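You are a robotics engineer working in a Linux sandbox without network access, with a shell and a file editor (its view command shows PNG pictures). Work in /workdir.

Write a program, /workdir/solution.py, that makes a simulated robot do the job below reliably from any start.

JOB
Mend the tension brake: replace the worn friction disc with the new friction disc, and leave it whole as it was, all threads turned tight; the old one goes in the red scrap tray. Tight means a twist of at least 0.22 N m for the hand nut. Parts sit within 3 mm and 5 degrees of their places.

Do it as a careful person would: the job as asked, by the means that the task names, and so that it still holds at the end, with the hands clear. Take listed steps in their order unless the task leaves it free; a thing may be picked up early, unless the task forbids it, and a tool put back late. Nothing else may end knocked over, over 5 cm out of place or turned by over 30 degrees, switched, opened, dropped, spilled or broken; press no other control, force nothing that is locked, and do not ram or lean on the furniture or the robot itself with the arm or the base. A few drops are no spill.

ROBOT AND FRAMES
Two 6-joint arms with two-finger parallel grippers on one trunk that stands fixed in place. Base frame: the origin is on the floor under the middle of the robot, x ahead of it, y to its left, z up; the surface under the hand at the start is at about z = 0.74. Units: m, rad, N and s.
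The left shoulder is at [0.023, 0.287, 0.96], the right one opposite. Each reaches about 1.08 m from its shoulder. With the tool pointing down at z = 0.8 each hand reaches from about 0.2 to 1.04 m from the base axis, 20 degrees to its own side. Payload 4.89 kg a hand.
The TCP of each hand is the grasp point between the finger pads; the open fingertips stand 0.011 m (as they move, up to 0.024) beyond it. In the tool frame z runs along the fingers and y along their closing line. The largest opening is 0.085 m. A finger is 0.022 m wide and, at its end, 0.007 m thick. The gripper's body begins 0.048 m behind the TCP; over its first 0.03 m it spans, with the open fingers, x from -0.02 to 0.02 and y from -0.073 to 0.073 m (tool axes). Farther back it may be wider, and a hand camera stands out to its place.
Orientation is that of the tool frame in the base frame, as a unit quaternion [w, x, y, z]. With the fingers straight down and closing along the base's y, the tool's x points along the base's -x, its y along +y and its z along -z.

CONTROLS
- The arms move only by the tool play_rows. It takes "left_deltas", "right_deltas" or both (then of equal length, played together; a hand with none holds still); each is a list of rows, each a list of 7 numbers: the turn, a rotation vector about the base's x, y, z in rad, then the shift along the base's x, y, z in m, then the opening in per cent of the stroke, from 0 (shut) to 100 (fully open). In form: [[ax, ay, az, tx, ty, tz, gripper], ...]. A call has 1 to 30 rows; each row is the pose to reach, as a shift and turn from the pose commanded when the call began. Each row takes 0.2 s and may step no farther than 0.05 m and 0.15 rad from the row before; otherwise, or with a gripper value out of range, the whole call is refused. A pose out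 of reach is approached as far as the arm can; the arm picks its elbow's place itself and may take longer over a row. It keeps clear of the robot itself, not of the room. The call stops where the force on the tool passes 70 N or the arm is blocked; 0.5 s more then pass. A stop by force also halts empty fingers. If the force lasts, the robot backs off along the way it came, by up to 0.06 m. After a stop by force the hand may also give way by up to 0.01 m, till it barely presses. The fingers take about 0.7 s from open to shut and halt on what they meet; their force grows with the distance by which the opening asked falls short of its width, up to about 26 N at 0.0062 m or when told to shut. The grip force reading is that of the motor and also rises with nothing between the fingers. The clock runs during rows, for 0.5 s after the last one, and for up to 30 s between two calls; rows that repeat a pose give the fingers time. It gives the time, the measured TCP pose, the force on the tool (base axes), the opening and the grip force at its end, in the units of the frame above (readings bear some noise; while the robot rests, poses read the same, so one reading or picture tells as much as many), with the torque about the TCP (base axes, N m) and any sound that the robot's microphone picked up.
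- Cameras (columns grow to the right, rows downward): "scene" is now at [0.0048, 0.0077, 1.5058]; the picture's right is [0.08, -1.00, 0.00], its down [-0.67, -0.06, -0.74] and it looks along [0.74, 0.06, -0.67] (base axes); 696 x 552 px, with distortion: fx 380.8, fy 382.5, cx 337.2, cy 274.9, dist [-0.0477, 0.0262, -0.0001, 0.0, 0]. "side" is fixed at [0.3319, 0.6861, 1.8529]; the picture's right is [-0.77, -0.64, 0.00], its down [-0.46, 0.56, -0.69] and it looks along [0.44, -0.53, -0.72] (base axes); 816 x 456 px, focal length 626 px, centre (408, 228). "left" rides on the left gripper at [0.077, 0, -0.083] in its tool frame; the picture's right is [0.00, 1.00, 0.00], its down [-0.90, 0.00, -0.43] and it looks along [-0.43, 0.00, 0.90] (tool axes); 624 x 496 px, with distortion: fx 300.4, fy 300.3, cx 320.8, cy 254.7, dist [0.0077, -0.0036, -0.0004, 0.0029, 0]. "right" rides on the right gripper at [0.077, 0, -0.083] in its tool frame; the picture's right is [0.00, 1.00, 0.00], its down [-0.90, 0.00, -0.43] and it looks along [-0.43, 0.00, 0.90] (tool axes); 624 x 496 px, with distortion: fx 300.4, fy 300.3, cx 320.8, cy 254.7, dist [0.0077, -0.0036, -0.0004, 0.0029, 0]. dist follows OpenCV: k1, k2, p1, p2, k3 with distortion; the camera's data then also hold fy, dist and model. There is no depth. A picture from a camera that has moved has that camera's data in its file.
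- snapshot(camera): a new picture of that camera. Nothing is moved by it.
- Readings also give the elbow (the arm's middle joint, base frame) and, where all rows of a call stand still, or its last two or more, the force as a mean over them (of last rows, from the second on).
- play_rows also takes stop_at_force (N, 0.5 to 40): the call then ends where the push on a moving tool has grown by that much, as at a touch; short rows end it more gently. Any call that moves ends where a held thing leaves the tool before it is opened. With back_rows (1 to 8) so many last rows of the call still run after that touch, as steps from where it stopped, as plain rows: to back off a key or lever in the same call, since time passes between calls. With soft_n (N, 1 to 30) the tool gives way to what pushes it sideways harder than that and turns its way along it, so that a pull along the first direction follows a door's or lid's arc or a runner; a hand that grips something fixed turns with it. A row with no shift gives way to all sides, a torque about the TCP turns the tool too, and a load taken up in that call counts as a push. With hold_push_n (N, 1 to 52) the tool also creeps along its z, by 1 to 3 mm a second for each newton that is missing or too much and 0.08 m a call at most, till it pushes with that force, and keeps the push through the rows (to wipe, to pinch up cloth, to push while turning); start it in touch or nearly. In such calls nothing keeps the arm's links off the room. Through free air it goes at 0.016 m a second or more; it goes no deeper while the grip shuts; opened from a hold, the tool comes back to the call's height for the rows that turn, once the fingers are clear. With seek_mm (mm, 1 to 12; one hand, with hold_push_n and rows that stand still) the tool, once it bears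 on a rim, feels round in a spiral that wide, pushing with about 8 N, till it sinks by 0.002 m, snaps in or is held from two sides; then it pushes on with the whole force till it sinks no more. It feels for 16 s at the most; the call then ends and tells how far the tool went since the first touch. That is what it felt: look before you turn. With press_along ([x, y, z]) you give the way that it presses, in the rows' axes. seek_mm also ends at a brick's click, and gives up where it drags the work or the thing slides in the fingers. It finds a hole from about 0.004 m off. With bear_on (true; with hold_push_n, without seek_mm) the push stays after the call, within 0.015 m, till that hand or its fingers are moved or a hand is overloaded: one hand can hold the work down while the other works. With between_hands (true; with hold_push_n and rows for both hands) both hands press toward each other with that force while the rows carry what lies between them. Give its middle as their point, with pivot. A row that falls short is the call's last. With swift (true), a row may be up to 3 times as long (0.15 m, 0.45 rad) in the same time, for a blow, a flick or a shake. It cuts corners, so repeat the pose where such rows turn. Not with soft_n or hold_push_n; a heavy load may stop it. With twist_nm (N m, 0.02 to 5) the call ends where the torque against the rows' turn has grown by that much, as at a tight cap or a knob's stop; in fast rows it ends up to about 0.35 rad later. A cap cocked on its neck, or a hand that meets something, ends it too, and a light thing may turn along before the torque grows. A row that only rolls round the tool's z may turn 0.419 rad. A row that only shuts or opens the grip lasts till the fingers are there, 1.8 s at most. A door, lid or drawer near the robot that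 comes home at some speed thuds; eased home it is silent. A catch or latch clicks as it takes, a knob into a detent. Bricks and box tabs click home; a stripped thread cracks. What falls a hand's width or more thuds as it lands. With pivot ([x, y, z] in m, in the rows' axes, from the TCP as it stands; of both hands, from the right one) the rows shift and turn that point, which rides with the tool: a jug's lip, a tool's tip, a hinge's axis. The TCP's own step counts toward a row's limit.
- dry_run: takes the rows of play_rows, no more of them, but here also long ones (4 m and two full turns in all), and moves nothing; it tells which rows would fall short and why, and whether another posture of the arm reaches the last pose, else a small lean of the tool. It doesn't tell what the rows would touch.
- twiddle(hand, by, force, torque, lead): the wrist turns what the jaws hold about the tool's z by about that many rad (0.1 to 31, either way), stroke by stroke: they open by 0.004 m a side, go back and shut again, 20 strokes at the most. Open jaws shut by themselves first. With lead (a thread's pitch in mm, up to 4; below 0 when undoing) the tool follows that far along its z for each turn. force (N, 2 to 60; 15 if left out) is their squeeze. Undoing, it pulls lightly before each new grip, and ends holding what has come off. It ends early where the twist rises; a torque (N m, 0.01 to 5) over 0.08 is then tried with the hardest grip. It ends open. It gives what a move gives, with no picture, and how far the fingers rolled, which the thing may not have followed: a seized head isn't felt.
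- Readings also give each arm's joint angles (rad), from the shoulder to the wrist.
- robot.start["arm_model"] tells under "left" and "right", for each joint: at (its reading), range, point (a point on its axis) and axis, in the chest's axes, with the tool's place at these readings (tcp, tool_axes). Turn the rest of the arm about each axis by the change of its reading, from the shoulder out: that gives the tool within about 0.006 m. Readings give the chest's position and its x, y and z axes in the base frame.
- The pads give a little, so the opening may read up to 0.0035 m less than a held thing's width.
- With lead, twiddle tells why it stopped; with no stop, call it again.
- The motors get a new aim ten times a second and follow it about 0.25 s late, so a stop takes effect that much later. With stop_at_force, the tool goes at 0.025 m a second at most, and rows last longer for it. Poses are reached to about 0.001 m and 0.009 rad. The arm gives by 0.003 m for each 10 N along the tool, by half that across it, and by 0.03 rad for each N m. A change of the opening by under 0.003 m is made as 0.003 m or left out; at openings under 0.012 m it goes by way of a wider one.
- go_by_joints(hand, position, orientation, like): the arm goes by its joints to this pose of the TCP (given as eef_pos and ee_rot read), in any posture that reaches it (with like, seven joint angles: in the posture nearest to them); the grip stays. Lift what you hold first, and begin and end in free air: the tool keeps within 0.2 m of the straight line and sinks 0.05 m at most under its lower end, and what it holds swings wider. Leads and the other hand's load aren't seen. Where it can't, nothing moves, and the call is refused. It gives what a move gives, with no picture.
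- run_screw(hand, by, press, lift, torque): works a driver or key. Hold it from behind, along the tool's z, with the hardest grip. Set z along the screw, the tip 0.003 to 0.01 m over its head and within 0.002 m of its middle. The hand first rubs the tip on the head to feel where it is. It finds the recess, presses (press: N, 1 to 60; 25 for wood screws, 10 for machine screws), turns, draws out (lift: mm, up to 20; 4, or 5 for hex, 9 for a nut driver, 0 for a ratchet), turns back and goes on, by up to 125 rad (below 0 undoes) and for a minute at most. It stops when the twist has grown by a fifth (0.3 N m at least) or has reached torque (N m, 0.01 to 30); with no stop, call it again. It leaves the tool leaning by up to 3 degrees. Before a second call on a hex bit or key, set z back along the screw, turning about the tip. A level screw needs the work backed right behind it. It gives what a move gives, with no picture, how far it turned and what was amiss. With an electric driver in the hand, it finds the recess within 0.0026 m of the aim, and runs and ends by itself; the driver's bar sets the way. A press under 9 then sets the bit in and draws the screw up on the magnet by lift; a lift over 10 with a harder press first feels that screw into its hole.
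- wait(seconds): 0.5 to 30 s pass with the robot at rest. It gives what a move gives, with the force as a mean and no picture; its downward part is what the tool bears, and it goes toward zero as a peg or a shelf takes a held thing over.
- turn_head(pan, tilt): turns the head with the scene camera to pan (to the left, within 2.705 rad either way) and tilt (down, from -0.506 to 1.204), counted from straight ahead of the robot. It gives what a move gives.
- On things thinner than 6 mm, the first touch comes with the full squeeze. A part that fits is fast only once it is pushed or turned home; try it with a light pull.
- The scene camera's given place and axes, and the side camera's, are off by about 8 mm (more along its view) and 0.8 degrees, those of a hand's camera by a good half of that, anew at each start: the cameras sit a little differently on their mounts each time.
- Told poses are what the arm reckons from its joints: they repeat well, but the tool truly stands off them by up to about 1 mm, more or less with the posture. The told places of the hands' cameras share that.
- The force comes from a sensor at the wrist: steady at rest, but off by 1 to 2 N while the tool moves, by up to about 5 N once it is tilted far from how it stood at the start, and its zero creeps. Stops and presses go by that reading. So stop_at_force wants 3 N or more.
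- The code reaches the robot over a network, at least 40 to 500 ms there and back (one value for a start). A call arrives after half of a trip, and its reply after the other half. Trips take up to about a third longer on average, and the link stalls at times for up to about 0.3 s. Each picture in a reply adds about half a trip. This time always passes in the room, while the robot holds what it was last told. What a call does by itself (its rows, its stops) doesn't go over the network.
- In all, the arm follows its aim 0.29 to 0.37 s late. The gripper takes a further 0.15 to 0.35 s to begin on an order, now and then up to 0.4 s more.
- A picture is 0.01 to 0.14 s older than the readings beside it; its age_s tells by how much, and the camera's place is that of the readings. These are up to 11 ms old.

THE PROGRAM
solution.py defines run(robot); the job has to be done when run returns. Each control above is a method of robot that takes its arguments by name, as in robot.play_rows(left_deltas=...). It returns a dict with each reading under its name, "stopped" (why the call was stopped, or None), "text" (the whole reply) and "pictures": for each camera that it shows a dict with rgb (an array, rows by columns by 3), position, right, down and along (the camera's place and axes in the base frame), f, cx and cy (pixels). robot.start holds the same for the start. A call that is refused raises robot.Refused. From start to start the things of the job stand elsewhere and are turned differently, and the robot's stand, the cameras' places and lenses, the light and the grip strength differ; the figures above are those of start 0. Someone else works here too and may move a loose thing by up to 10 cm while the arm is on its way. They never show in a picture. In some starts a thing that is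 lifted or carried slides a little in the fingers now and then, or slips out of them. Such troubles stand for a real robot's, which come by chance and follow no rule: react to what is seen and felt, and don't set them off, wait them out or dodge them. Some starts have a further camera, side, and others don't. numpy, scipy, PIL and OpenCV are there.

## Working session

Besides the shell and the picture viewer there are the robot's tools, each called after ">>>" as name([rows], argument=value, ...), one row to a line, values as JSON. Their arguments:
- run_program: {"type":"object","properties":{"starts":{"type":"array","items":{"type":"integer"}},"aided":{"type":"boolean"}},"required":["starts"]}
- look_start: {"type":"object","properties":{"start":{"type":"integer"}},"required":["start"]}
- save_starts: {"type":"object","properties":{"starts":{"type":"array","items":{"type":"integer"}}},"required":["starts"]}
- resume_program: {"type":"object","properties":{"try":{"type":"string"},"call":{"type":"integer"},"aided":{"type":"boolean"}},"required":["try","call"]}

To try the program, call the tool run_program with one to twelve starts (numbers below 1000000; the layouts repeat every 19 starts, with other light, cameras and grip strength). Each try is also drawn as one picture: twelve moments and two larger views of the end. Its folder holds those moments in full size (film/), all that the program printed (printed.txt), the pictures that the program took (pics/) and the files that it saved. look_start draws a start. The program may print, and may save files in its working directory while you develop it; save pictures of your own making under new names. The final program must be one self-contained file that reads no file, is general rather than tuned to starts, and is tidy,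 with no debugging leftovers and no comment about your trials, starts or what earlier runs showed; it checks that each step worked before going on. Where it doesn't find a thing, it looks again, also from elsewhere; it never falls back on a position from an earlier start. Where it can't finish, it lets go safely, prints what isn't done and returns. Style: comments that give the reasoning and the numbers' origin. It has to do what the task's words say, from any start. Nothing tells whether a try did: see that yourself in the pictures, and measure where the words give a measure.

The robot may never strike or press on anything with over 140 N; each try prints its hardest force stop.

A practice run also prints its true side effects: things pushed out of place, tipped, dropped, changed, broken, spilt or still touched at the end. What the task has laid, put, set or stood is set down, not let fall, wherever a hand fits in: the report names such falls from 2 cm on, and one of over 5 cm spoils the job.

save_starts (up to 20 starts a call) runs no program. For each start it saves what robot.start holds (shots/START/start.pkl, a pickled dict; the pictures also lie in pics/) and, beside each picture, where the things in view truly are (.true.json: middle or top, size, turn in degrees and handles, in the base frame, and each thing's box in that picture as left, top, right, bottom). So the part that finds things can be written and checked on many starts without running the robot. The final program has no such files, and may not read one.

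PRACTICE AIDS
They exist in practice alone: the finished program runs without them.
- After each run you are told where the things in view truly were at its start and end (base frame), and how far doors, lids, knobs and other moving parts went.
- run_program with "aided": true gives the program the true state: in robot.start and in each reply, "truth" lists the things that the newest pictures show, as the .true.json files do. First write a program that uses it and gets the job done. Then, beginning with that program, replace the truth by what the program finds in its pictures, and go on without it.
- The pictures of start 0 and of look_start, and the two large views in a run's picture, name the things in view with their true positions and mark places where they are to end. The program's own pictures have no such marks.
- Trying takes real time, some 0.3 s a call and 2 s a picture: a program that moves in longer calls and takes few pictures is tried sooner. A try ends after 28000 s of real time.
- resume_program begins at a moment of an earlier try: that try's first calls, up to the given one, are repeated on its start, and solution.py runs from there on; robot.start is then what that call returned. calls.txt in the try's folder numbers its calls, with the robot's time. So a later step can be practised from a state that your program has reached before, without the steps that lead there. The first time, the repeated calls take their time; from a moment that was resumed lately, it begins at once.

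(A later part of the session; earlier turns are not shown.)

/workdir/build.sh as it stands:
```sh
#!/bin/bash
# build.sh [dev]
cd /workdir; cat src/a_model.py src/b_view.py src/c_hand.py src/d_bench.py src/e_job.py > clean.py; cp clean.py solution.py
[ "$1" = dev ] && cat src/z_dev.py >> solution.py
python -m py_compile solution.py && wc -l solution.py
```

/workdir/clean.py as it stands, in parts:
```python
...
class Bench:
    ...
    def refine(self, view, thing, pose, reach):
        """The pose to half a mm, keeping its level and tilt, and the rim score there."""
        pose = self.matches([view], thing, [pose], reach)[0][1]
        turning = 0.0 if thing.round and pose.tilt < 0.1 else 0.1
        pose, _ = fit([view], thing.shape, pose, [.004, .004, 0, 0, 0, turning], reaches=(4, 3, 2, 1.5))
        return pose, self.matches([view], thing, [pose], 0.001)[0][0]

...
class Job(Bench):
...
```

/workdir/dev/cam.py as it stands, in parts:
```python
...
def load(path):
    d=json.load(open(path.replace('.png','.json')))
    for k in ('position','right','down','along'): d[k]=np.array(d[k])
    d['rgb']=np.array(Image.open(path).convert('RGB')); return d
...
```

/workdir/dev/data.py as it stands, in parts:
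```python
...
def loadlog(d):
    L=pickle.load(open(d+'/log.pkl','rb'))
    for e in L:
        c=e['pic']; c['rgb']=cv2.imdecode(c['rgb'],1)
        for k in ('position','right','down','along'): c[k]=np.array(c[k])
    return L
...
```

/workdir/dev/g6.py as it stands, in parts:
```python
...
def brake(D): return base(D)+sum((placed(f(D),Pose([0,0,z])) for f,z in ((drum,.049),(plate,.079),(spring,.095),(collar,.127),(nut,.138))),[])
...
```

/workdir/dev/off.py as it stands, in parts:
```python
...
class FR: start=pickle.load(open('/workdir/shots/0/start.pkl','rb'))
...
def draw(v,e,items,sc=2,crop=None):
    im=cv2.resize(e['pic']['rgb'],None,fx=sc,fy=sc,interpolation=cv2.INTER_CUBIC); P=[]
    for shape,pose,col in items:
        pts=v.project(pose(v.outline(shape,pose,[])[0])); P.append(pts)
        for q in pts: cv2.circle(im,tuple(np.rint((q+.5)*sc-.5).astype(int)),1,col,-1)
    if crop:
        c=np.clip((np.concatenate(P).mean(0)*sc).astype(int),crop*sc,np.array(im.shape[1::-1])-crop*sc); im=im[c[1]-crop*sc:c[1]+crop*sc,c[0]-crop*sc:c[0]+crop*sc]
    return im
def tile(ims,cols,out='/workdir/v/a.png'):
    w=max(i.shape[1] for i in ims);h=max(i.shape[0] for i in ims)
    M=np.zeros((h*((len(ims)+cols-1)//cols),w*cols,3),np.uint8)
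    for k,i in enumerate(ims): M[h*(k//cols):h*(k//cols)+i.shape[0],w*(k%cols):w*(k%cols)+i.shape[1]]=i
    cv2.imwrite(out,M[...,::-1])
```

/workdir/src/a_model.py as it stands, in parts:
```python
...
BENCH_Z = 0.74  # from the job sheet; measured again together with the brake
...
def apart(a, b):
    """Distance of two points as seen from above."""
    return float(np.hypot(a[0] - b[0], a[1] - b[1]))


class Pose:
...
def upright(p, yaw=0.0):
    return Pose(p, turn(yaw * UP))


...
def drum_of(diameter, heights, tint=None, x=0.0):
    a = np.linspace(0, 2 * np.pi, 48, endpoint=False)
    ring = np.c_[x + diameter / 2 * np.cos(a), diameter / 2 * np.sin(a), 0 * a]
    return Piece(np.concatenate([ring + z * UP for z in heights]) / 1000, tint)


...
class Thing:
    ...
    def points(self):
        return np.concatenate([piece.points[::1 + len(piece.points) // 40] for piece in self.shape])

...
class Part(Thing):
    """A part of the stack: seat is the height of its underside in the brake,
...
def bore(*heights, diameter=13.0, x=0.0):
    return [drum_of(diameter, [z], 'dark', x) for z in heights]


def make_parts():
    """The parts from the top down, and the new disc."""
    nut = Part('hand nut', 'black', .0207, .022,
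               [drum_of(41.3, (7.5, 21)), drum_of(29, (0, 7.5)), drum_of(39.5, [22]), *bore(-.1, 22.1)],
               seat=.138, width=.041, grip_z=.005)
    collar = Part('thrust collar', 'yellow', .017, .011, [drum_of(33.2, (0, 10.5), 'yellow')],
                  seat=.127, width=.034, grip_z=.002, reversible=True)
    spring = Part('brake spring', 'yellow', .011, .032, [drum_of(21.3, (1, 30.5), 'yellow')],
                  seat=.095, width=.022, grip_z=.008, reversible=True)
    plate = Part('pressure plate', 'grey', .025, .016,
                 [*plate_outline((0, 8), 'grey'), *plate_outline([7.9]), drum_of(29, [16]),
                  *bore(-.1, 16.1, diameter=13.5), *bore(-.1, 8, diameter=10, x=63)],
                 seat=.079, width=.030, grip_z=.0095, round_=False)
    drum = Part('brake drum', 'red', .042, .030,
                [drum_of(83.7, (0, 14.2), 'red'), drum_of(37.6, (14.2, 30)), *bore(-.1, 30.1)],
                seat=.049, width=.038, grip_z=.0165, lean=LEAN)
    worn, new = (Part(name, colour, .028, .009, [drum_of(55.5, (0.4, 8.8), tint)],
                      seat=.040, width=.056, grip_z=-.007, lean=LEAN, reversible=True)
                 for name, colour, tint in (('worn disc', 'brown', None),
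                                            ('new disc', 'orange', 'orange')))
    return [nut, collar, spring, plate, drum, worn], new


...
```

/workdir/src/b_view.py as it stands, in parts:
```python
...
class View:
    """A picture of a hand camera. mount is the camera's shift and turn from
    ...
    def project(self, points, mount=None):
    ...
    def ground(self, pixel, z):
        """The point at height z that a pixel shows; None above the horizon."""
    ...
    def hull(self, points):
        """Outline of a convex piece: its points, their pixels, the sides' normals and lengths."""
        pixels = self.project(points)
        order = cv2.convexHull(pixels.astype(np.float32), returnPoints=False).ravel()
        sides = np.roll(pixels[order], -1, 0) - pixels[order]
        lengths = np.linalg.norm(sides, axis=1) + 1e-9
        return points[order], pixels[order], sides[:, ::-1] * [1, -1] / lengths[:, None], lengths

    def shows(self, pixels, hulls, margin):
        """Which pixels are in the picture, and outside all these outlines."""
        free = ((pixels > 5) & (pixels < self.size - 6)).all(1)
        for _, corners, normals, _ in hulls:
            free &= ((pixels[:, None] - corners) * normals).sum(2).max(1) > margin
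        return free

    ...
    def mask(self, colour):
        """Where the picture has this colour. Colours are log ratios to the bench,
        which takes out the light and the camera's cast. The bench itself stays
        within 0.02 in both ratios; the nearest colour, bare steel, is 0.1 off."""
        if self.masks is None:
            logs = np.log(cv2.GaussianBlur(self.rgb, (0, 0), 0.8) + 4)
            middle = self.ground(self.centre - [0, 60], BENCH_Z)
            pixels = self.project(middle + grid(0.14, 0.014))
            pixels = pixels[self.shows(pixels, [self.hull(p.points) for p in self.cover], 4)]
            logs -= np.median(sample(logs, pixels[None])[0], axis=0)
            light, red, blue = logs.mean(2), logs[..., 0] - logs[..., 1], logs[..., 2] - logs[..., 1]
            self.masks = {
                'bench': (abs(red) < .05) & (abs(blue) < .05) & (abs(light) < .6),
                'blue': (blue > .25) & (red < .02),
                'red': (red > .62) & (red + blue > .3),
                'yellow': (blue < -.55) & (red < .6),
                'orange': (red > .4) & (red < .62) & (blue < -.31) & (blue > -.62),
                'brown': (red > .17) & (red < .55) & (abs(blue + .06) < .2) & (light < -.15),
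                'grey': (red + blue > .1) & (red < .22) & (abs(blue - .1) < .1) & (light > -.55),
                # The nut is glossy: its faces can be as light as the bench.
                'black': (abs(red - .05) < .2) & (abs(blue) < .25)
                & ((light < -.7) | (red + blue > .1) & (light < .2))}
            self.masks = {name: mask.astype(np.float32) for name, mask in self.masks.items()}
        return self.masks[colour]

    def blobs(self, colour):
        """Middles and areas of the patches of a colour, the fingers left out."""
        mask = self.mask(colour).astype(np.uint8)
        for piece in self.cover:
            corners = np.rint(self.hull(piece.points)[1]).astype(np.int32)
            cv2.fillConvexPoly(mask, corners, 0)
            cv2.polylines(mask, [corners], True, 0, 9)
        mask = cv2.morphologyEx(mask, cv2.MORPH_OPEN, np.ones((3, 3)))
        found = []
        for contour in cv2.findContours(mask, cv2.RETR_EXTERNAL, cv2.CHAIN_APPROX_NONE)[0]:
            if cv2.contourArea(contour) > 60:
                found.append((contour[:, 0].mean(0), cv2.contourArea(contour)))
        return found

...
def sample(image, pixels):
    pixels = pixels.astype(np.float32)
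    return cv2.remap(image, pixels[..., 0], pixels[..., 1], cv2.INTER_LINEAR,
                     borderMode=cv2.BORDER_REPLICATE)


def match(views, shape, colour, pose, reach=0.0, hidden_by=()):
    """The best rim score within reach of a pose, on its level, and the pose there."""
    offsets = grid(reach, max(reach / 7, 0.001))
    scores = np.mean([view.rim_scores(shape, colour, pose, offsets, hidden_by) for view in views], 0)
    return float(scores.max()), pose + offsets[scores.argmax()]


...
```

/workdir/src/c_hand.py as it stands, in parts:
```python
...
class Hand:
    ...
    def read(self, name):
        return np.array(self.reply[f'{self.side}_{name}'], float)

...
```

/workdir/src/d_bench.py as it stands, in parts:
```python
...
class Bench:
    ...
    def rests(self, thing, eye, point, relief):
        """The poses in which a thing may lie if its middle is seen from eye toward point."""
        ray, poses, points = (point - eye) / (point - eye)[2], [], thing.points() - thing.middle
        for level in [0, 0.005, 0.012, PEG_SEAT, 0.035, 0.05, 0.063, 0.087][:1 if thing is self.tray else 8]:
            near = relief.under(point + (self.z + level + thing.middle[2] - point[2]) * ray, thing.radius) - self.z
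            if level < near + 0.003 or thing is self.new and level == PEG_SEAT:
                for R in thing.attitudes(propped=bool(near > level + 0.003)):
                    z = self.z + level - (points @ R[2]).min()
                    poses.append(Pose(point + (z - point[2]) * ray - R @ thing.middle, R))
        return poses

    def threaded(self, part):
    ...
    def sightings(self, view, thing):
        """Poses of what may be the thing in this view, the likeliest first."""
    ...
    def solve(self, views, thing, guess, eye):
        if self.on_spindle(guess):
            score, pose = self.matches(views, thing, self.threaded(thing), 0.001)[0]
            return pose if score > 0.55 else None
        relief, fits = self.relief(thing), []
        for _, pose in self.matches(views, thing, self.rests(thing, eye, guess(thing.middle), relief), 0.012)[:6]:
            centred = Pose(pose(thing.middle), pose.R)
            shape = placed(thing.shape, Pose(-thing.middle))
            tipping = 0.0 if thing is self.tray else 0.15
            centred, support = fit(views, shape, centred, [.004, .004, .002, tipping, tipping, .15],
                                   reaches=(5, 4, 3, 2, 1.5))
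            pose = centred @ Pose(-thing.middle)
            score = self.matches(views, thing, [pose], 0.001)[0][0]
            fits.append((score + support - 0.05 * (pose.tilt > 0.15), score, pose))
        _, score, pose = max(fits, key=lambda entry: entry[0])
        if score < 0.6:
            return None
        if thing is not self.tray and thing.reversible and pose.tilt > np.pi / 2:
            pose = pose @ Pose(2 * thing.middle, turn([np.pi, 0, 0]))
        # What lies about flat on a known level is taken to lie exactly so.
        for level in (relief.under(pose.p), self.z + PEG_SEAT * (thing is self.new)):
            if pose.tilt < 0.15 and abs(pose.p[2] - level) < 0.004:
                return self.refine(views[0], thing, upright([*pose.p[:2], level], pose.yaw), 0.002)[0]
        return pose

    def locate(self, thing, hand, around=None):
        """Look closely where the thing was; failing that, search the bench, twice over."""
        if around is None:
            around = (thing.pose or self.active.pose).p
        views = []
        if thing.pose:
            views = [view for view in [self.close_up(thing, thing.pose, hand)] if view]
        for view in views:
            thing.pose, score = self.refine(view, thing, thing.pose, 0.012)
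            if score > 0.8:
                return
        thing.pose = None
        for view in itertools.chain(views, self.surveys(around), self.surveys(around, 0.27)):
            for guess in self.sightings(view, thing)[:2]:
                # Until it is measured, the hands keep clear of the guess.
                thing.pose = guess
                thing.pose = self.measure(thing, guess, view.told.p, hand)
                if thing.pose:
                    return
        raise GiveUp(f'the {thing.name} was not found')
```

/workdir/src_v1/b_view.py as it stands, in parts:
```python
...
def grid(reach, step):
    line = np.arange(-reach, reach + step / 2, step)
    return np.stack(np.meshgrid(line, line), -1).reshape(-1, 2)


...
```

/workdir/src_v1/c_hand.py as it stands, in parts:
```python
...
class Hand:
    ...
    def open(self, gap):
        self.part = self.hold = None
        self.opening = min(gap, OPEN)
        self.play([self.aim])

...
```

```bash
        self.gripped = None   # where the camera saw the held part before it was lifted

    # ------------------------------------------------------ taking a part

    def take_from_spindle(self, part, hand):
        self.use(hand)
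        pose = upright([*(hand.brake or self.brake).p[:2], part.pose.p[2]], part.pose.yaw)
        grip, width = part.grip(pose.R.T @ tool_axes(self.heading(), part.lean))
        tool = pose @ grip
        # From above the nut, or aslant from in front of the spindle.
        start = tool + (-0.05 * tool.R[:, 2] if part.lean else (self.z + 0.2 - tool.p[2]) * UP)
        hand.opening = width + SPARE
        self.travel(hand, start)
        hand.settle(start)
        if hand.feel(tool, 10, step=0.01):
            raise Mishap(f'the hand met something on its way to the {part.name}')
        hand.grasp(part, grip.inverse(), width)
        if part is self.nut:
            self.unscrew(hand)
        elif not self.lift_off(hand):
            raise Mishap(f'the {part.name} does not come off')

    def lift_off(self, hand):
        """Draw the held part straight up, over the spindle's tip if it is there. True if it came."""
        part = hand.aim @ hand.hold
        rise = self.z + SPINDLE_TOP + HOVER - part.p[2] if apart(part.p, self.brake.p) < 0.02 else 0.02
        return rise < 0.001 or not hand.feel(hand.aim + rise * UP, 20)

    def choose_grip(self, part, wished):
        """The best grip on a loose part: the hand, the tool's pose, the part's pose and width
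        as gripped, and whether the part can go on the spindle in this grip."""
        relief, options = self.relief(part), []
        flipped = [part.pose @ Pose(2 * part.middle, turn([np.pi, 0, 0]))] * part.reversible
        for pose, heading, lean in itertools.product([part.pose, *flipped], np.radians(np.arange(-120, 121, 5)),
                                                     (0.0, LEAN, LEAN / 2, -LEAN / 2, -LEAN)):
            axes = tool_axes(heading, lean)
            askew = abs(axes[:, 1] @ pose.R[:, 2])
            if askew > 0.15:
                continue
            grip, width = part.grip(pose.R.T @ axes)
            tool = pose @ grip
            # The fingertips stay 1.5 mm over what is under them, if they still reach the part then.
            lift = max(0.0015 - relief.room(tool(pad_ends(width, width + SPARE))), 0)
            tool = tool + lift * UP
            body = tool(hand_points(width + SPARE))
            if lift > 0.013 or width > OPEN - 0.01 or relief.room(body, 0.002) < 0:
                continue
            righting = lean_for(grip.R[2])
            fallen = abs(righting - np.clip(righting, BACK_LEAN, LEAN))
            swing = abs(wrap(heading - self.heading() - (0 if part.round else pose.yaw - self.brake.yaw)))
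            fit_to_go = pose.tilt < 0.01 and lean == part.lean and (part.round or swing < 0.5)
            cost = (2 * fallen + 3 * askew + 20 * lift + 0.1 * swing + 0.1 * abs(heading) + 0.1 * abs(lean)
                    + 0.3 * (relief.room(body, 0.01) < 0) + 0.4 * (not fit_to_go))
            options += [(cost + 0.4 * (hand is not wished), hand, tool, pose, width, fit_to_go)
                        for hand in self.hands if hand.slack(tool + 0.04 * UP) > 0 < hand.slack(tool)]
        if not options:
            raise Mishap(f'the {part.name} cannot be gripped where it lies')
        return min(options, key=lambda option: option[0])[1:]

    def take_from_bench(self, part, wished):
        """Gives whether the grip is fit for the spindle."""
        hand, tool, pose, width, fit_to_go = self.choose_grip(part, wished)
        self.use(hand)
        hand.opening = min(width + SPARE, OPEN)
        self.travel(hand, tool + 0.04 * UP)
        hand.settle(tool + 0.04 * UP)
        if hand.feel(tool, 6):
            raise Mishap(f'the hand met something on its way to the {part.name}')
        hand.grasp(part, tool.inverse() @ pose, width)
        if fit_to_go:
            # It may have been moved since the last picture. Seen from the side, as in
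            # a slanted grip, its place is less sure than it was from above.
            self.gripped = self.see_held(hand)
            if np.linalg.norm(self.gripped.p - hand.hold.p) > (0.004 if part.lean else 0.003):
                fit_to_go = False
            elif not part.lean:
                hand.hold = self.gripped + [0, hand.hold.p[1] - self.gripped.p[1], 0]
        if not self.lift_off(hand):
            raise Mishap(f'the {part.name} does not come up')
        return fit_to_go

    def see_held(self, hand):
        """The held part's pose in the tool frame. One view cannot tell a shift along the
        fingers from one across them; either shows as a shift in x."""
        view, part = hand.look(), hand.part
        pose, _ = fit([view], part.shape, view.tool @ hand.hold, [.004, .001, 0, 0, 0, 0 if part.round else .03],
                      reaches=(4, 3, 2, 1.5), slide=24, axes=view.tool.R)
        return view.tool.inverse() @ pose

    # ----------------------------------------------------- putting it down

    def set_down(self, hand, tool, level):
        """Lower the held part until it or the hand touches, and let go."""
        part = hand.part
        tool = tool + (level - tool(hand.body())[:, 2].min()) * UP
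        self.travel(hand, tool + HOVER * UP)
        if not hand.feel(tool + -0.008 * UP, 4, step=0.002):
            raise Mishap(f'there is nothing under the {part.name}')
        pose = tool @ hand.hold
        hand.release()
        part.pose = upright([*pose.p[:2], level], pose.yaw) if pose.tilt < 0.6 else pose
        hand.move(hand.aim + 0.045 * UP)

    def park(self, hand):
        """Stand the held part, as upright as the grip allows, on the nearest bare place before
        the brake from which the main hand can take it again."""
        part, relief, body = hand.part, self.relief(), hand.body()
        lean = np.clip(lean_for(hand.hold.R[:, 2]), BACK_LEAN, LEAN + 0.05)
        wish = self.heading() if part.round else np.clip(hand.heading_for(self.brake.yaw), -2.1, 2.1)
        stand = upright([0, 0, 0], self.brake.yaw)
        again = stand @ part.grip(stand.R.T @ tool_axes(self.heading(), part.lean))[0]
        again = again + max(0.0015 - part.grip_z, 0) * UP
        outline, room = stand(part.points()) * [1, 1, 0], again(hand_points(part.width + SPARE))
        bare, options = self.overview.mask('bench'), []
        for dx, dy in itertools.product(np.arange(-0.27, -0.11, 0.015), np.arange(-0.3, 0.36, 0.015)):
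            spot = self.brake.p + [dx, dy, 0]
            seen = sample(bare, self.overview.project(spot + grid(0.05, 0.025))[None]).mean()
            # Someone may move it by 10 cm, and it had better be in reach then too.
            cost = (np.hypot(dx, dy) + max(0.9 - seen, 0) + 3 * max(0.08 - self.main.slack(again + spot), 0)
                    + sum(relief.room(outline + spot, margin) < -0.001 for margin in (0.015, 0.03, 0.05))
                    + (relief.room(room + spot, 0.02) < 0))
            for heading in (wish, 0.0, -0.7, 0.7, -1.4, 1.4):
                tool = hand.carrying(spot, heading, lean)
                tool = tool + (self.z - tool(body)[:, 2].min()) * UP
                if min(hand.slack(tool), hand.slack(tool + 0.06 * UP)) > 0 and relief.room(tool(body), 0.02) > -0.001:
                    options.append((cost + 0.3 * abs(heading - wish), tool))
                    break
        if not options:
            raise GiveUp(f'there is no room for the {part.name}')
        self.set_down(hand, min(options, key=lambda option: option[0])[1], self.z)

    def scrap(self, hand):
        point = self.tray.pose(TRAY_FLOOR * UP)
        tools = [hand.carrying(point, heading) for heading in np.radians([0, 15, -15, 30, -30])]
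        self.set_down(hand, max(tools, key=lambda tool: min(hand.slack(tool + 0.06 * UP), 0)), point[2])
        self.locate(self.tray, hand)
        if not self.in_tray(self.worn.pose):
            raise Mishap('the scrap tray has been moved')

    # --------------------------------------------------------- the spindle

    def thread_on(self, hand):
        """Bring the held part's bore over the spindle, and slide it down to its seat."""
        part, brake = hand.part, hand.brake
        heading = self.heading() if part.round else hand.heading_for(brake.yaw)

        def at(z):
            return hand.carrying(brake(z * UP), heading)

        def height():
            return (hand.pose @ hand.hold).p[2] - brake.p[2]

        self.travel(hand, at(SPINDLE_TOP + HOVER))
        hand.settle(at(SPINDLE_TOP + HOVER))
        slid = np.linalg.norm(self.see_held(hand).p - self.gripped.p)
        if slid > 0.002:
            raise Mishap(f'the {part.name} has slid in the fingers')
        if hand.feel(at(SPINDLE_TOP + 0.005), 4):
            raise Mishap(f'the {part.name} meets the spindle too soon')
        if part is self.nut:
            return self.screw_on(hand)
        # The bores have 1 mm of play and a 1 mm chamfer, which leads in under 10 N.
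        if hand.feel(at(SPINDLE_TOP - 0.009), 10, step=0.002):
            hand.play([hand.aim] * 5, hold_push_n=8, seek_mm=5, press_along=[0, 0, -1])
            if height() > SPINDLE_TOP - 0.007:
                raise Mishap(f'the {part.name} did not find the spindle')
        touched = hand.feel(hand.aim + (part.seat - 0.006 - height()) * UP, 8)
        if not touched or height() > part.seat + 0.003:
            raise Mishap(f'the {part.name} did not come to its seat')
        hand.release()
        part.pose = self.seat(part)
        hand.back_off()

    # ------------------------------------------------------------- the nut

    def regrip(self, hand, wrist, z):
        """Let go of the nut, turn the wrist to this angle, and grip again at height z."""
        hand.release()
        hand.roll(wrist - hand.wrist)
        hand.aim = Pose([*hand.aim.p[:2], hand.pose.p[2]], hand.aim.R)
        hand.settle(Pose([*hand.brake.p[:2], z], hand.aim.R))
        hand.grasp(self.nut, hand.hold + [-hand.hold.p[0], 0, 0], self.nut.width)

    def unscrew(self, hand):
        """Turn under a pull of 3 N: the hand then follows the thread, and rises
        with the nut as soon as that is free."""
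        home, z, turned = hand.wrist, hand.aim.p[2], 0.0
        for _ in range(12):
            before = hand.pose.p[2]
            angle, stuck = hand.roll(STROKE - hand.wrist, rest=4, hold_push_n=3, press_along=[0, 0, 1], twist_nm=1.2)
            if hand.pose.p[2] - before > angle / (2 * np.pi) * PITCH + 0.004 and self.lift_off(hand):
                hand.roll(home - hand.wrist)
                return
            if stuck:
                break
            turned += angle
            self.thread = max(self.thread, turned)
            self.regrip(hand, -STROKE, z + min(turned / (2 * np.pi) * PITCH, 0.01))
        raise Mishap('the hand nut does not come off')

    def screw_on(self, hand):
        """Run the nut down under a push of 4 N, quickly as far as the thread is known to
        go, then slowly: the twist rises by 2.5 N m a rad at the end, and stops come late."""
        hand.play([hand.aim] * 5, hold_push_n=5)
        home, z = hand.wrist, hand.pose.p[2]
        turned, _ = hand.roll(-STROKE - home, hold_push_n=4, twist_nm=0.15)
        # The fingers only open once a light pull shows that the thread has taken.
        if not hand.feel(hand.aim + 0.008 * UP, 8, step=0.001):
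            raise Mishap('the hand nut has not taken the thread')
        while turned < 45:
            if hand.wrist < 0.1 - STROKE:
                self.regrip(hand, STROKE, z - turned / (2 * np.pi) * PITCH)
            room, quick = hand.wrist + STROKE, self.thread - 1.0 - turned
            angle, step = (min(room, quick), 0.4) if quick > 0.3 else (min(room, 1.5), 0.05)
            angle, stopped = hand.roll(-angle, step, hold_push_n=4, twist_nm=0.15)
            turned += angle
            if stopped or hand.read('wrist_torque')[2] > 0.2:
                break
        if not self.thread - 3 < turned < 45:
            raise Mishap(f'the hand nut has not run down its thread ({turned:.0f} rad)')
        if hand.wrist < 0.5 - STROKE:
            self.regrip(hand, 0.0, hand.pose.p[2])
        twist = 0.0
        for _ in range(20):
            hand.roll(-0.025, rest=2)
            twist = max(twist, hand.read('wrist_torque')[2])
            if twist > TWIST:
                break
        hand.release()
        self.nut.pose = self.seat(self.nut)
        hand.back_off()
        hand.roll(home - hand.wrist)
        # The torque reading is off by up to 0.04 N m.
        if twist < TIGHT + 0.04:
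            raise Mishap(f'the hand nut took only {twist:.2f} N m')
        print(f'hand nut tightened to {twist:.2f} N m')

    # ----------------------------------------------------------- the steps

    def recover(self):
        """After a mishap: a part still held goes on the bench, or stays where it is
        stuck, and the hand comes away."""
        hand = self.active
        hand.wait(1.5)
        carrying = hand.holds() and self.lift_off(hand)
        if not carrying:
            hand.release()
            hand.back_off()
        if abs(hand.wrist) > 2 and hand.aim.R[2, 2] < -0.99:
            hand.roll(-hand.wrist)
        if carrying:
            self.park(hand)

    def arrived(self, part, goal):
        """Whether a part that got away has landed where it was to go."""
        if goal == 'tray':
            return self.in_tray(part.pose)
        seat = self.seat(part)
        return (goal == 'spindle' and part is not self.nut and np.linalg.norm(part.pose.p - seat.p) < 0.003
                and (part.round or abs(wrap(part.pose.yaw - seat.yaw)) < 0.15))

    def bring(self, part, goal):
        """Take a part from wherever it is to goal: 'bench', 'tray' or 'spindle'."""
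        hand, trouble = self.main, False
        if goal == 'tray':
            hand = min(self.hands, key=lambda hand: apart(hand.shoulder, self.tray.pose.p))
        for attempt in range(TRIES):
            try:
                if trouble:
                    self.recover()
                    trouble = False
                if attempt or goal == 'spindle':
                    self.locate(part, hand)
                    if self.arrived(part, goal):
                        return
                if part is self.new and not self.on_spindle(part.pose) and part.pose.p[2] > self.z + 0.018:
                    self.peg.pose = upright([*part.pose.p[:2], self.z])
                if goal == 'tray':
                    self.locate(self.tray, hand)
                if self.on_spindle(part.pose):
                    self.take_from_spindle(part, hand)
                    fit_to_go = goal == 'tray'
                else:
                    fit_to_go = self.take_from_bench(part, hand)
                if goal != 'bench' and fit_to_go and self.active is hand:
                    return self.scrap(hand) if goal == 'tray' else self.thread_on(hand)
                self.park(self.active)
                if goal == 'bench':
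                    return
            except Mishap as mishap:
                print(f'{mishap}; trying again')
                trouble = True
        raise GiveUp(f'the {part.name} could not be brought to the {goal}')

    def find_supplies(self):
        """The tray and the new disc are found first, so that nothing is stood in their way."""
        self.locate(self.new, self.main, self.brake.p + [0, 0.2, 0])
        self.peg.pose = upright([*self.new.pose.p[:2], self.z])
        other = self.hands[self.main is self.hands[0]]
        # Each arm's reckoning is off by up to 1 mm in its own way.
        self.calibrate(other, [.001, .001, .001, 0, 0, 0])
        self.locate(self.tray, other, self.brake.p + [0, -0.25, 0])

    def inspect(self):
        view = self.look_at(self.brake(0.1 * UP), self.main, 0.24, 0.6)
        if not view or fit([view], self.brake_shape(), self.brake, [.001] * 3 + [0] * 3)[1] < 0.5:
            raise GiveUp('the brake does not look as it did')

    def steps(self):
        yield 'find the brake', self.find_brake
        yield 'find the new disc and the tray', self.find_supplies
        for part in self.stack[:5]:
            yield f'take the {part.name} off', lambda part=part: self.bring(part, 'bench')
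        yield 'put the worn disc in the scrap tray', lambda: self.bring(self.worn, 'tray')
        for part in [self.new, *self.stack[4::-1]]:
            yield f'fit the {part.name}', lambda part=part: self.bring(part, 'spindle')
        yield 'see that the brake is whole', self.inspect

    def withdraw(self):
        """Empty the hands and take them away."""
        for _ in range(3):
            try:
                if self.active and (self.active.part or self.active.opening == 0):
                    self.recover()
                return self.use(None)
            except (Mishap, GiveUp) as reason:
                print(f'on the way back: {reason}')


def run(robot):
    job = Job(robot)
    todo = list(job.steps())
    try:
        while todo:
            todo[0][1]()
            todo.pop(0)
        print('done: the new disc is in, the brake is closed, the worn disc is in the tray')
    except (GiveUp, Mishap) as reason:
        print(f'stopped: {reason}\nnot done: ' + '; '.join(name for name, _ in todo))
    job.withdraw()
E
rm src/d_job.py; sed -i 's/^import cv2$/import itertools\n\nimport cv2/' src/a_model.py; sed -i 's#src/d_job.py#src/d_bench.py src/e_job.py#' build.sh; ./build.sh dev; sed -i 's/J.bench=/J.z=/' dev/off.py
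cat > dev/t1.py <<'E'
from off import *
cal=pickle.load(open('dev/cal.pkl','rb'))
for s in STARTS[:int(sys.argv[1])]:
    L=loadlog(f'runs/009_start{s}'); J=Job(FR); e=L[1]; c=np.array(e['truth']['hand nut']['centre'])
    v=View(e['pic'],Pose(e['p'],e['R']),e['gap'],np.zeros(6)); t0=time.process_time()
    su=fit([v],[],Pose(),np.zeros(6),True,(8,6,5,4,3,2,2),slide=50)[1]; t1=time.process_time()
    g=J.spot_brake(v); print(s,'pads',round(su,2),(v.mount-cal[s][1])*1e3,'brake',g and ((g.p-c)[:2]*1e3,float(round(np.degrees(g.yaw),1))),round(time.process_time()-t1,1),end=' ')
    J.brake=Pose(cal[s][0].p,cal[s][0].R); J.z=J.brake.p[2]; sc={}; bad=[]
    for e in L:
        k=e['tag'].split()[0]
        if k in('parked','done','before') and e['cam']=='left' and e['R'][2,2]<-.9:
            n=e['tag'][len(k)+1:]; th=[p for p in J.stack if p.name==n][0]; t=e['truth'][n]; c=np.array(t['centre']); a=np.radians(t['yaw'])
            if not th.round: c-=.024*np.array([np.cos(a),np.sin(a),0])
            v=View(e['pic'],Pose(e['p'],e['R']),e['gap'],cal[s][1]); t0=time.process_time(); ps=J.sightings(v,th); p=ps and ps[0]
            q,score=J.refine(v,th,upright(c-th.middle+[.004,-.003,0],a+.03),.012)
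            err=(q(th.middle)-c)*1e3; sc.setdefault(n.split()[-1][:3]+k[0],[]).append(round(score,2))
            e2=p and (p(th.middle)-c)*1e3
            if abs(err).max()>1.3 or not p or abs(e2).max()>6: bad.append((e['tag'],err,len(ps),e2,p and round(p.tilt,1),round(time.process_time()-t0,1)))
    print(' '.join(f'{k}{min(v)}' for k,v in sc.items()))
    for b in bad: print('    ',*b)
E
time python dev/t1.py 12
```

```text
1389 solution.py
0 pads 0.88 [-0.1 -0.2  0.1 -0.1  0.6  1.3] brake (array([-0. , -0.5]), -89.8) 1.0 nutb0.93 nutp1.0 colb0.74 colp0.99 sprb0.78 sprp1.0 plab0.93 plap0.99 plad0.93 sprd0.8 cold0.75 nutd0.8
     before brake spring [ 0.5 -1.   0. ] 2 [ 3.7 -0.8 -9.4] 0.0 0.4
1 pads 0.91 [-0.4  0.  -0.4 -3.   1.2  0.9] brake (array([ 1.5, -0.3]), -89.7) 1.1 nutb0.88 nutp1.0 colb0.78 colp0.93 sprb0.81 sprp1.0 plab0.94 plap0.98 plad0.94 sprd0.79 cold0.76 nutd0.66
     done pressure plate [ 0.3 -0.3  0. ] 3 [  3.1  -1.4 -15.3] 3.1 15.1
     done brake spring [ 0.3 -0.9  0. ] 2 [ 24.6  -0.1 -80.3] 0.4 0.4
2 pads 0.95 [ 0.3 -0.2 -0.5 -1.8  1.4  0. ] brake (array([0.9, 0.6]), -89.5) 1.3 nutb0.95 nutp0.97 colb0.79 colp1.0 sprb0.79 sprp0.99 plab0.93 plap1.0 plad0.93 sprd0.79 cold0.78 nutd0.7
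     done pressure plate [-0.4 -0.2  0. ] 2 [-1.2  1.   8.3] 0.0 10.5
3 pads 0.9 [-0.5 -0.1 -0.5 -0.1  1.3 -0.5] brake (array([ 0.4, -0.1]), -89.5) 1.2 nutb0.52 nutp1.0 colb0.79 colp0.89 sprb0.78 sprp0.94 plab0.88 plap1.0 plad0.85 sprd0.8 cold0.76 nutd0.71
     parked thrust collar [ 1.7 -0.2  0. ] 1 [0.2 0.  0.8] 0.0 0.1
     done pressure plate [-0.1  0.4  0. ] 2 [  2.8  -1.  -15.6] 3.1 10.3
4 pads 0.91 [ 0.1  0.1 -0.3 -1.3 -0.7  0.5] brake (array([ 1.2, -0.6]), -89.6) 1.1 nutb0.87 nutp1.0 colb0.76 colp1.0 sprb0.79 sprp1.0 plab0.93
     parked thrust collar [ 1.4 -0.7  0. ] 1 [ 1.2 -0.8  0.7] 0.0 0.1
5 pads 0.86 [-0.2  0.3  0.2 -0.7  0.3 -1.2] brake (array([0.8, 0.2]), -89.3) 1.0 nutb0.79 nutp1.0 colb0.72 colp0.98 sprb0.77 sprp1.0 plab0.93 plap0.99 plad0.93 sprd0.75 cold0.75 nutd0.72
     parked thrust collar [ 2.6 -0.2  0. ] 1 [ 0.9 -0.   0.3] 0.0 0.1
     done brake spring [ 0.1 -0.1  0. ] 2 [ 4.2 -0.2 -9.2] 0.0 0.3
6 pads 0.89 [-0.1 -0.2 -0.2 -2.1  2.3  0.7] brake (array([1.2, 0.6]), -89.2) 1.4 nutb0.92 nutp1.0 colb0.78 colp0.99 sprb0.79 sprp1.0 plab0.94 plap0.99 plad0.94 sprd0.79 cold0.78 nutd0.78
     before thrust collar [ 1.6 -0.1  0. ] 2 [ 1.1 -0.1  1.7] 0.0 0.3
     done thrust collar [1.6 0.2 0. ] 2 [ 1.1 -0.1  1.7] 0.0 0.3
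7 pads 0.84 [ 0.3  0.1 -0.2  2.2 -1.1  1.8] brake (array([ 0.2, -0.1]), -89.3) 1.3 nutb0.92
9 pads 0.88 [-0.2  0.1 -0.7  0.6  2.2  0.4] brake (array([-0.1,  0.2]), -89.9) 1.2 nutb0.91 nutp1.0 colb0.76 colp0.98 sprb0.8 sprp1.0 plab0.94 plap1.0 plad0.93 sprd0.77 cold0.76 nutd0.84
     done pressure plate [-0.3 -0.4  0. ] 3 [-1.8  0.1  7.7] 0.0 14.9
10 pads 0.38 [-3.3 -1.8 -4.5  2.2  5.9 -3.1] brake (array([-1.8, -1.1]), -89.0) 0.9 nutb0.4 nutp1.0 colb0.83 colp0.94 sprb0.8 sprp1.0 plab0.58 plap0.97 plad0.7 sprd0.78 cold0.81 nutd0.66
     before hand nut [0.2 0.2 0. ] 2 [ 193.7  -49.7 -130.9] 2.7 1.3
     parked thrust collar [ 2.2 -0.4  0. ] 1 [ 0.3 -0.6  0.3] 0.0 0.1
     before pressure plate [-0.1  0.5  0. ] 2 [-4.1  1.6  7.9] 3.1 20.5
     done hand nut [0.6 0.5 0. ] 5 [  93.2 -304.5 -138.1] 3.1 3.6
11 pads 0.8 [ 0.   0.1 -0.6  0.5  1.6 -1. ] brake (array([0.3, 1. ]), -89.3) 0.4 nutb0.87
12 pads 0.88 [ 0.   0.1 -0.1 -1.2  1.3  0.5] brake (array([0.7, 0.4]), -89.5) 1.0 nutb0.83 nutp1.0 colb0.78 colp0.99 sprb0.79 sprp0.96 plab0.92 plap1.0 plad0.93 sprd0.79 cold0.79 nutd0.66
     before brake spring [0.2 0.1 0. ] 2 [ 24.4   1.  -80.3] 0.4 0.4
     done hand nut [ 0.1 -0.1  0. ] 5 [ 218.7   -1.3 -130.1] 2.7 3.8
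real	6m40.877s
user	6m4.802s
sys	0m0.859s
```

```bash
cd /workdir && cat > dev/t5.py <<'E'
from off import *
cal=pickle.load(open('dev/cal.pkl','rb')); ims=[]
for s,tag in ((10,1),(10,'before hand nut'),(10,'before pressure plate'),(3,'before hand nut')):
    L=loadlog(f'runs/009_start{s}'); e=L[tag] if tag==1 else [e for e in L if e['tag']==tag][0]
    v=View(e['pic'],Pose(e['p'],e['R']),e['gap'],cal[s][1]); im=e['pic']['rgb'].copy()
    m=np.stack([v.mask('grey'),v.mask('bench')*.5,v.mask('black')],2)
    ims+= [cv2.resize(x,None,fx=.55,fy=.55,interpolation=cv2.INTER_AREA) for x in (im,(m*255).astype(np.uint8))]
for s in (5,10,4,6):
    L=loadlog(f'runs/009_start{s}'); e=[e for e in L if e['tag']=='parked thrust collar'][0]; J=Job(FR);J.brake=Pose(cal[s][0].p,cal[s][0].R); J.z=J.brake.p[2]; th=J.stack[1]
    v=View(e['pic'],Pose(e['p'],e['R']),e['gap'],cal[s][1]); c=np.array(e['truth']['thrust collar']['centre'])
    q,_=J.refine(v,th,upright(c-th.middle+[.004,-.003,0]),.012); ims.append(draw(v,e,[(th.shape,q,(0,0,255))],3,45))
tile(ims,4)
E
python dev/t5.py
```

```text
(no output)
```

View /workdir/v/a.png

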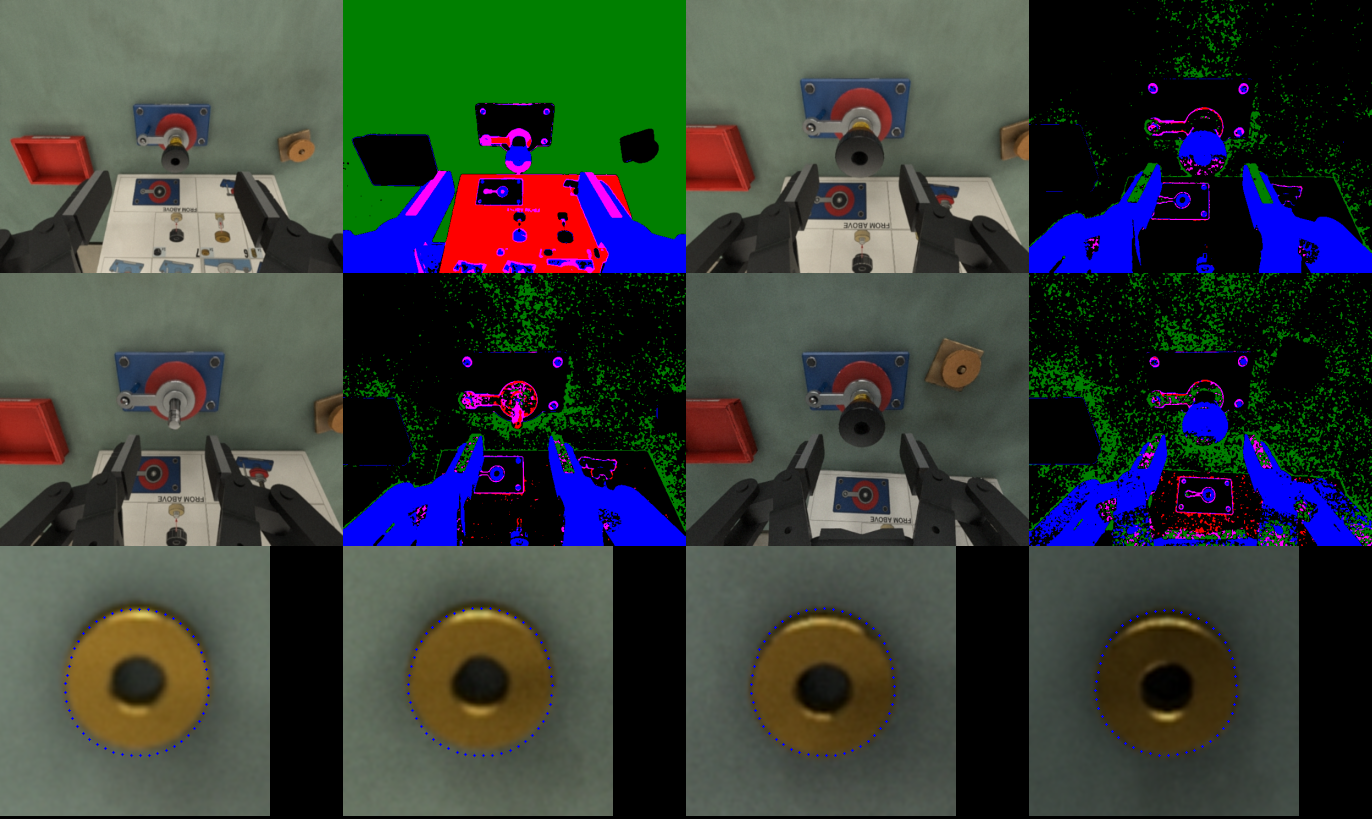

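```bash
cd /workdir && python - <<'E'
s=open('src/b_view.py').read()
a=s.index("            middle = self.ground(self.centre - [0, 60], BENCH_Z)"); b=s.index("            self.masks = {\n")
s=s[:a]+'''            logs = np.stack([logs.mean(2), logs[..., 0] - logs[..., 1], logs[..., 2] - logs[..., 1]], 2)
            pixels = self.project(self.ground(self.centre - [0, 60], BENCH_Z) + grid(0.2, 0.01))
            pixels = pixels[self.shows(pixels, [self.hull(p.points) for p in self.cover], 4)]
            seen = sample(logs, pixels[None])[0]
            # The bench is the greenest thing about, even where it is not the largest.
            bench = np.median(seen[np.argsort(seen[:, 1:].max(1))[:len(seen) // 3]], axis=0)
            bench = np.median(seen[abs(seen - bench)[:, 1:].max(1) < 0.06], axis=0)
            light, red, blue = np.moveaxis(logs - bench, 2, 0)
'''+s[b:]
s=s.replace('''    return float(scores.max()), pose + offsets[scores.argmax()]
''','''    return float(scores.max()), pose + offsets[scores >= scores.max() - 0.02].mean(0)
''')
open('src/b_view.py','w').write(s)
s=open('src/d_bench.py').read()
s=s.replace('''                    poses.append(Pose(point + (z - point[2]) * ray - R @ thing.middle, R))
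        return poses
''','''                    poses.append(Pose(point + (z - point[2]) * ray - R @ thing.middle, R))
        return [pose for pose in poses if apart(pose(thing.middle), self.brake.p) > thing.radius + 0.004]
''')
s=s.replace('''        found = []
        for pose in poses:
            overhead = [piece for piece in pieces if piece.points[:, 2].min() > pose(thing.points())[:, 2].max()]
''','''        found, points = [], thing.points()
        for pose in poses:
            top = pose(points)[:, 2].max()
            overhead = [piece for piece in pieces if piece.points[:, 2].min() > top]
''')
s=s.replace("self.sightings(view, thing)[:2]","self.sightings(view, thing)[:3]")
s=s.replace("_, score, pose = max(fits, key=lambda entry: entry[0])","_, score, pose = max(fits, key=lambda entry: entry[0], default=(0, 0, None))")
open('src/d_bench.py','w').write(s)
E
./build.sh dev; cat > dev/t6.py <<'E'
from off import *
cal=pickle.load(open('dev/cal.pkl','rb')); D=[]
for s in STARTS:
    L=loadlog(f'runs/009_start{s}')
    for e in L:
        k=e['tag'].split()[0]
        if k in('parked','before','done') and e['cam']=='left' and e['R'][2,2]<-.9: D.append((s,k,e,View(e['pic'],Pose(e['p'],e['R']),e['gap'],cal[s][1])))
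J=Job(FR)
def test(th,kinds,label=''):
    E=[];S=[]
    for s,k,e,v in D:
        if e['tag'].endswith(th.name) and k in kinds:
            J.brake=Pose(cal[s][0].p,cal[s][0].R); J.z=J.brake.p[2]; t=e['truth'][th.name]; c=np.array(t['centre']); a=np.radians(t['yaw'])
            if not th.round: c-=.024*np.array([np.cos(a),np.sin(a),0])
            q,sc=J.refine(v,th,upright(c-th.middle+[.004,-.003,0],a+.03),.012); E.append((q(th.middle)-c)[:2]*1e3); S.append(sc)
    E=np.array(E); print(th.name,kinds,label,len(E),'mean',E.mean(0),'sd',E.std(0).round(2),'max',abs(E).max(0),'score',round(min(S),2))
for th in J.stack[:4]: test(th,('parked',)); test(th,('before','done'))
c=J.stack[1]; base=list(c.shape)
for lab,extra in (('top',[drum_of(31.5,[11])]),('bore',bore(-.1,11.1,diameter=13.5)),('both',[drum_of(31.5,[11])]+bore(-.1,11.1,diameter=13.5))):
    c.shape=base+extra; test(c,('parked',),lab)
E
time python dev/t6.py
```

```text
1393 solution.py
hand nut ('parked',)  10 mean [ 0.5 -0.2] sd [0.4 0.2] max [1.  0.6] score 0.92
hand nut ('before', 'done')  21 mean [ 0.4 -0.1] sd [0.3 0.3] max [0.9 0.8] score 0.6
thrust collar ('parked',)  10 mean [ 1.4 -0.2] sd [0.7 0.3] max [2.6 0.7] score 0.89
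thrust collar ('before', 'done')  19 mean [ 0.9 -0.1] sd [0.4 0.3] max [1.6 0.6] score 0.72
brake spring ('parked',)  10 mean [ 0.4 -0.1] sd [0.3 0.4] max [1.2 0.7] score 0.94
brake spring ('before', 'done')  19 mean [ 0.4 -0.2] sd [0.4 0.4] max [1.2 1. ] score 0.75
pressure plate ('parked',)  9 mean [ 0.4 -0.3] sd [0.4 0.3] max [0.9 0.8] score 0.97
pressure plate ('before', 'done')  19 mean [-0.2  0. ] sd [0.4 0.3] max [1.  0.5] score 0.9
thrust collar ('parked',) top 10 mean [ 2.  -0.1] sd [0.5 0.3] max [2.7 0.6] score 0.89
thrust collar ('parked',) bore 10 mean [ 0.8 -0.1] sd [0.5 0.3] max [1.3 0.6] score 0.88
thrust collar ('parked',) both 10 mean [ 1.5 -0.1] sd [0.5 0.3] max [2.  0.6] score 0.89
real	0m17.710s
user	0m14.283s
sys	0m1.989s
```

```bash
cd /workdir && python - <<'E'
s=open('src/a_model.py').read()
s=s.replace("""    collar = Part('thrust collar', 'yellow', .017, .011, [drum_of(33.2, (0, 10.5), 'yellow')],
""","""    collar = Part('thrust collar', 'yellow', .017, .011,
                  [drum_of(33.2, (0, 10.5), 'yellow'), *bore(-.1, 11.1, diameter=13.5)],
""")
open('src/a_model.py','w').write(s)
E
./build.sh dev
```

```text
1394 solution.py
```

>>> run_program(starts=[2,4,10], aided=true)

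```text
start 2: the program ran to its end; ended at 596 s after 255 calls; force stops 0; side effects: none; picture: runs/017_start2/film.png
truly, at the start (base frame, m): new friction disc middle [0.848, 0.423, 0.766], turned 28.0 degrees; brake drum middle [0.88, 0.15, 0.804], turned -90.0 degrees; pressure plate middle [0.88, 0.126, 0.827], turned -90.0 degrees; brake spring middle [0.88, 0.15, 0.851], turned -90.0 degrees; thrust collar middle [0.88, 0.15, 0.872], turned -90.0 degrees; hand nut middle [0.88, 0.15, 0.889], turned -90.0 degrees; red scrap tray top [0.97, -0.15, 0.745], turned -90.0 degrees; disc peg middle [0.848, 0.423, 0.758], turned -62.0 degrees
truly, at the end (base frame, m): new friction disc middle [0.88, 0.15, 0.784], turned 28.0 degrees; brake drum middle [0.88, 0.15, 0.804], turned -90.0 degrees; pressure plate middle [0.881, 0.126, 0.827], turned -89.0 degrees; brake spring middle [0.88, 0.15, 0.851], turned -90.0 degrees; thrust collar middle [0.88, 0.15, 0.872], turned -84.0 degrees; hand nut middle [0.88, 0.15, 0.889], turned -173.0 degrees; worn friction disc middle [0.972, -0.149, 0.749], turned -90.0 degrees; red scrap tray top [0.97, -0.15, 0.745], turned -90.0 degrees
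the fingers shut to 0 mm, not on the brake drum; trying again
hand nut tightened to 0.36 N m
done: the new disc is in, the brake is closed, the worn disc is in the tray

start 4: the program ran to its end; ended at 685 s after 307 calls; force stops 0; side effects: none; picture: runs/017_start4/film.png
truly, at the start (base frame, m): new friction disc middle [0.731, 0.309, 0.766], turned -40.0 degrees; brake drum middle [0.78, 0.05, 0.804], turned -90.0 degrees; pressure plate middle [0.78, 0.026, 0.827], turned -90.0 degrees; brake spring middle [0.78, 0.05, 0.851], turned -90.0 degrees; thrust collar middle [0.78, 0.05, 0.872], turned -90.0 degrees; hand nut middle [0.78, 0.05, 0.889], turned -90.0 degrees; red scrap tray top [0.87, -0.25, 0.745], turned -90.0 degrees
truly, at the end (base frame, m): new friction disc middle [0.78, 0.05, 0.784], turned -135.0 degrees; brake drum middle [0.78, 0.05, 0.804], turned -90.0 degrees; pressure plate middle [0.78, 0.026, 0.827], turned -89.0 degrees; brake spring middle [0.78, 0.051, 0.851], turned -104.0 degrees; thrust collar middle [0.78, 0.05, 0.872], turned -90.0 degrees; hand nut middle [0.78, 0.05, 0.889], turned 116.0 degrees; worn friction disc middle [0.868, -0.249, 0.749], turned -90.0 degrees; red scrap tray top [0.87, -0.25, 0.745], turned -90.0 degrees
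the new disc slipped out of the fingers; trying again
the hand nut has slid in the fingers; trying again
hand nut tightened to 0.41 N m
done: the new disc is in, the brake is closed, the worn disc is in the tray

start 10: the program ran to its end; ended at 646 s after 261 calls; force stops 0; side effects: none; picture: runs/017_start10/film.png
truly, at the start (base frame, m): new friction disc middle [0.833, 0.24, 0.766], turned 21.0 degrees; brake drum middle [0.78, -0.05, 0.804], turned -90.0 degrees; pressure plate middle [0.78, -0.074, 0.827], turned -90.0 degrees; brake spring middle [0.78, -0.05, 0.851], turned -90.0 degrees; thrust collar middle [0.78, -0.05, 0.872], turned -90.0 degrees; hand nut middle [0.78, -0.05, 0.889], turned -90.0 degrees; red scrap tray top [0.87, -0.35, 0.745], turned -90.0 degrees
truly, at the end (base frame, m): new friction disc middle [0.78, -0.05, 0.784], turned 22.0 degrees; brake drum middle [0.78, -0.05, 0.804], turned -90.0 degrees; pressure plate middle [0.781, -0.074, 0.827], turned -89.0 degrees; brake spring middle [0.779, -0.051, 0.851], turned -90.0 degrees; thrust collar middle [0.78, -0.05, 0.872], turned -90.0 degrees; hand nut middle [0.78, -0.05, 0.889], turned -24.0 degrees; worn friction disc middle [0.869, -0.35, 0.749], turned -90.0 degrees; red scrap tray top [0.87, -0.35, 0.745], turned -90.0 degrees
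hand nut tightened to 0.44 N m
done: the new disc is in, the brake is closed, the worn disc is in the tray
```

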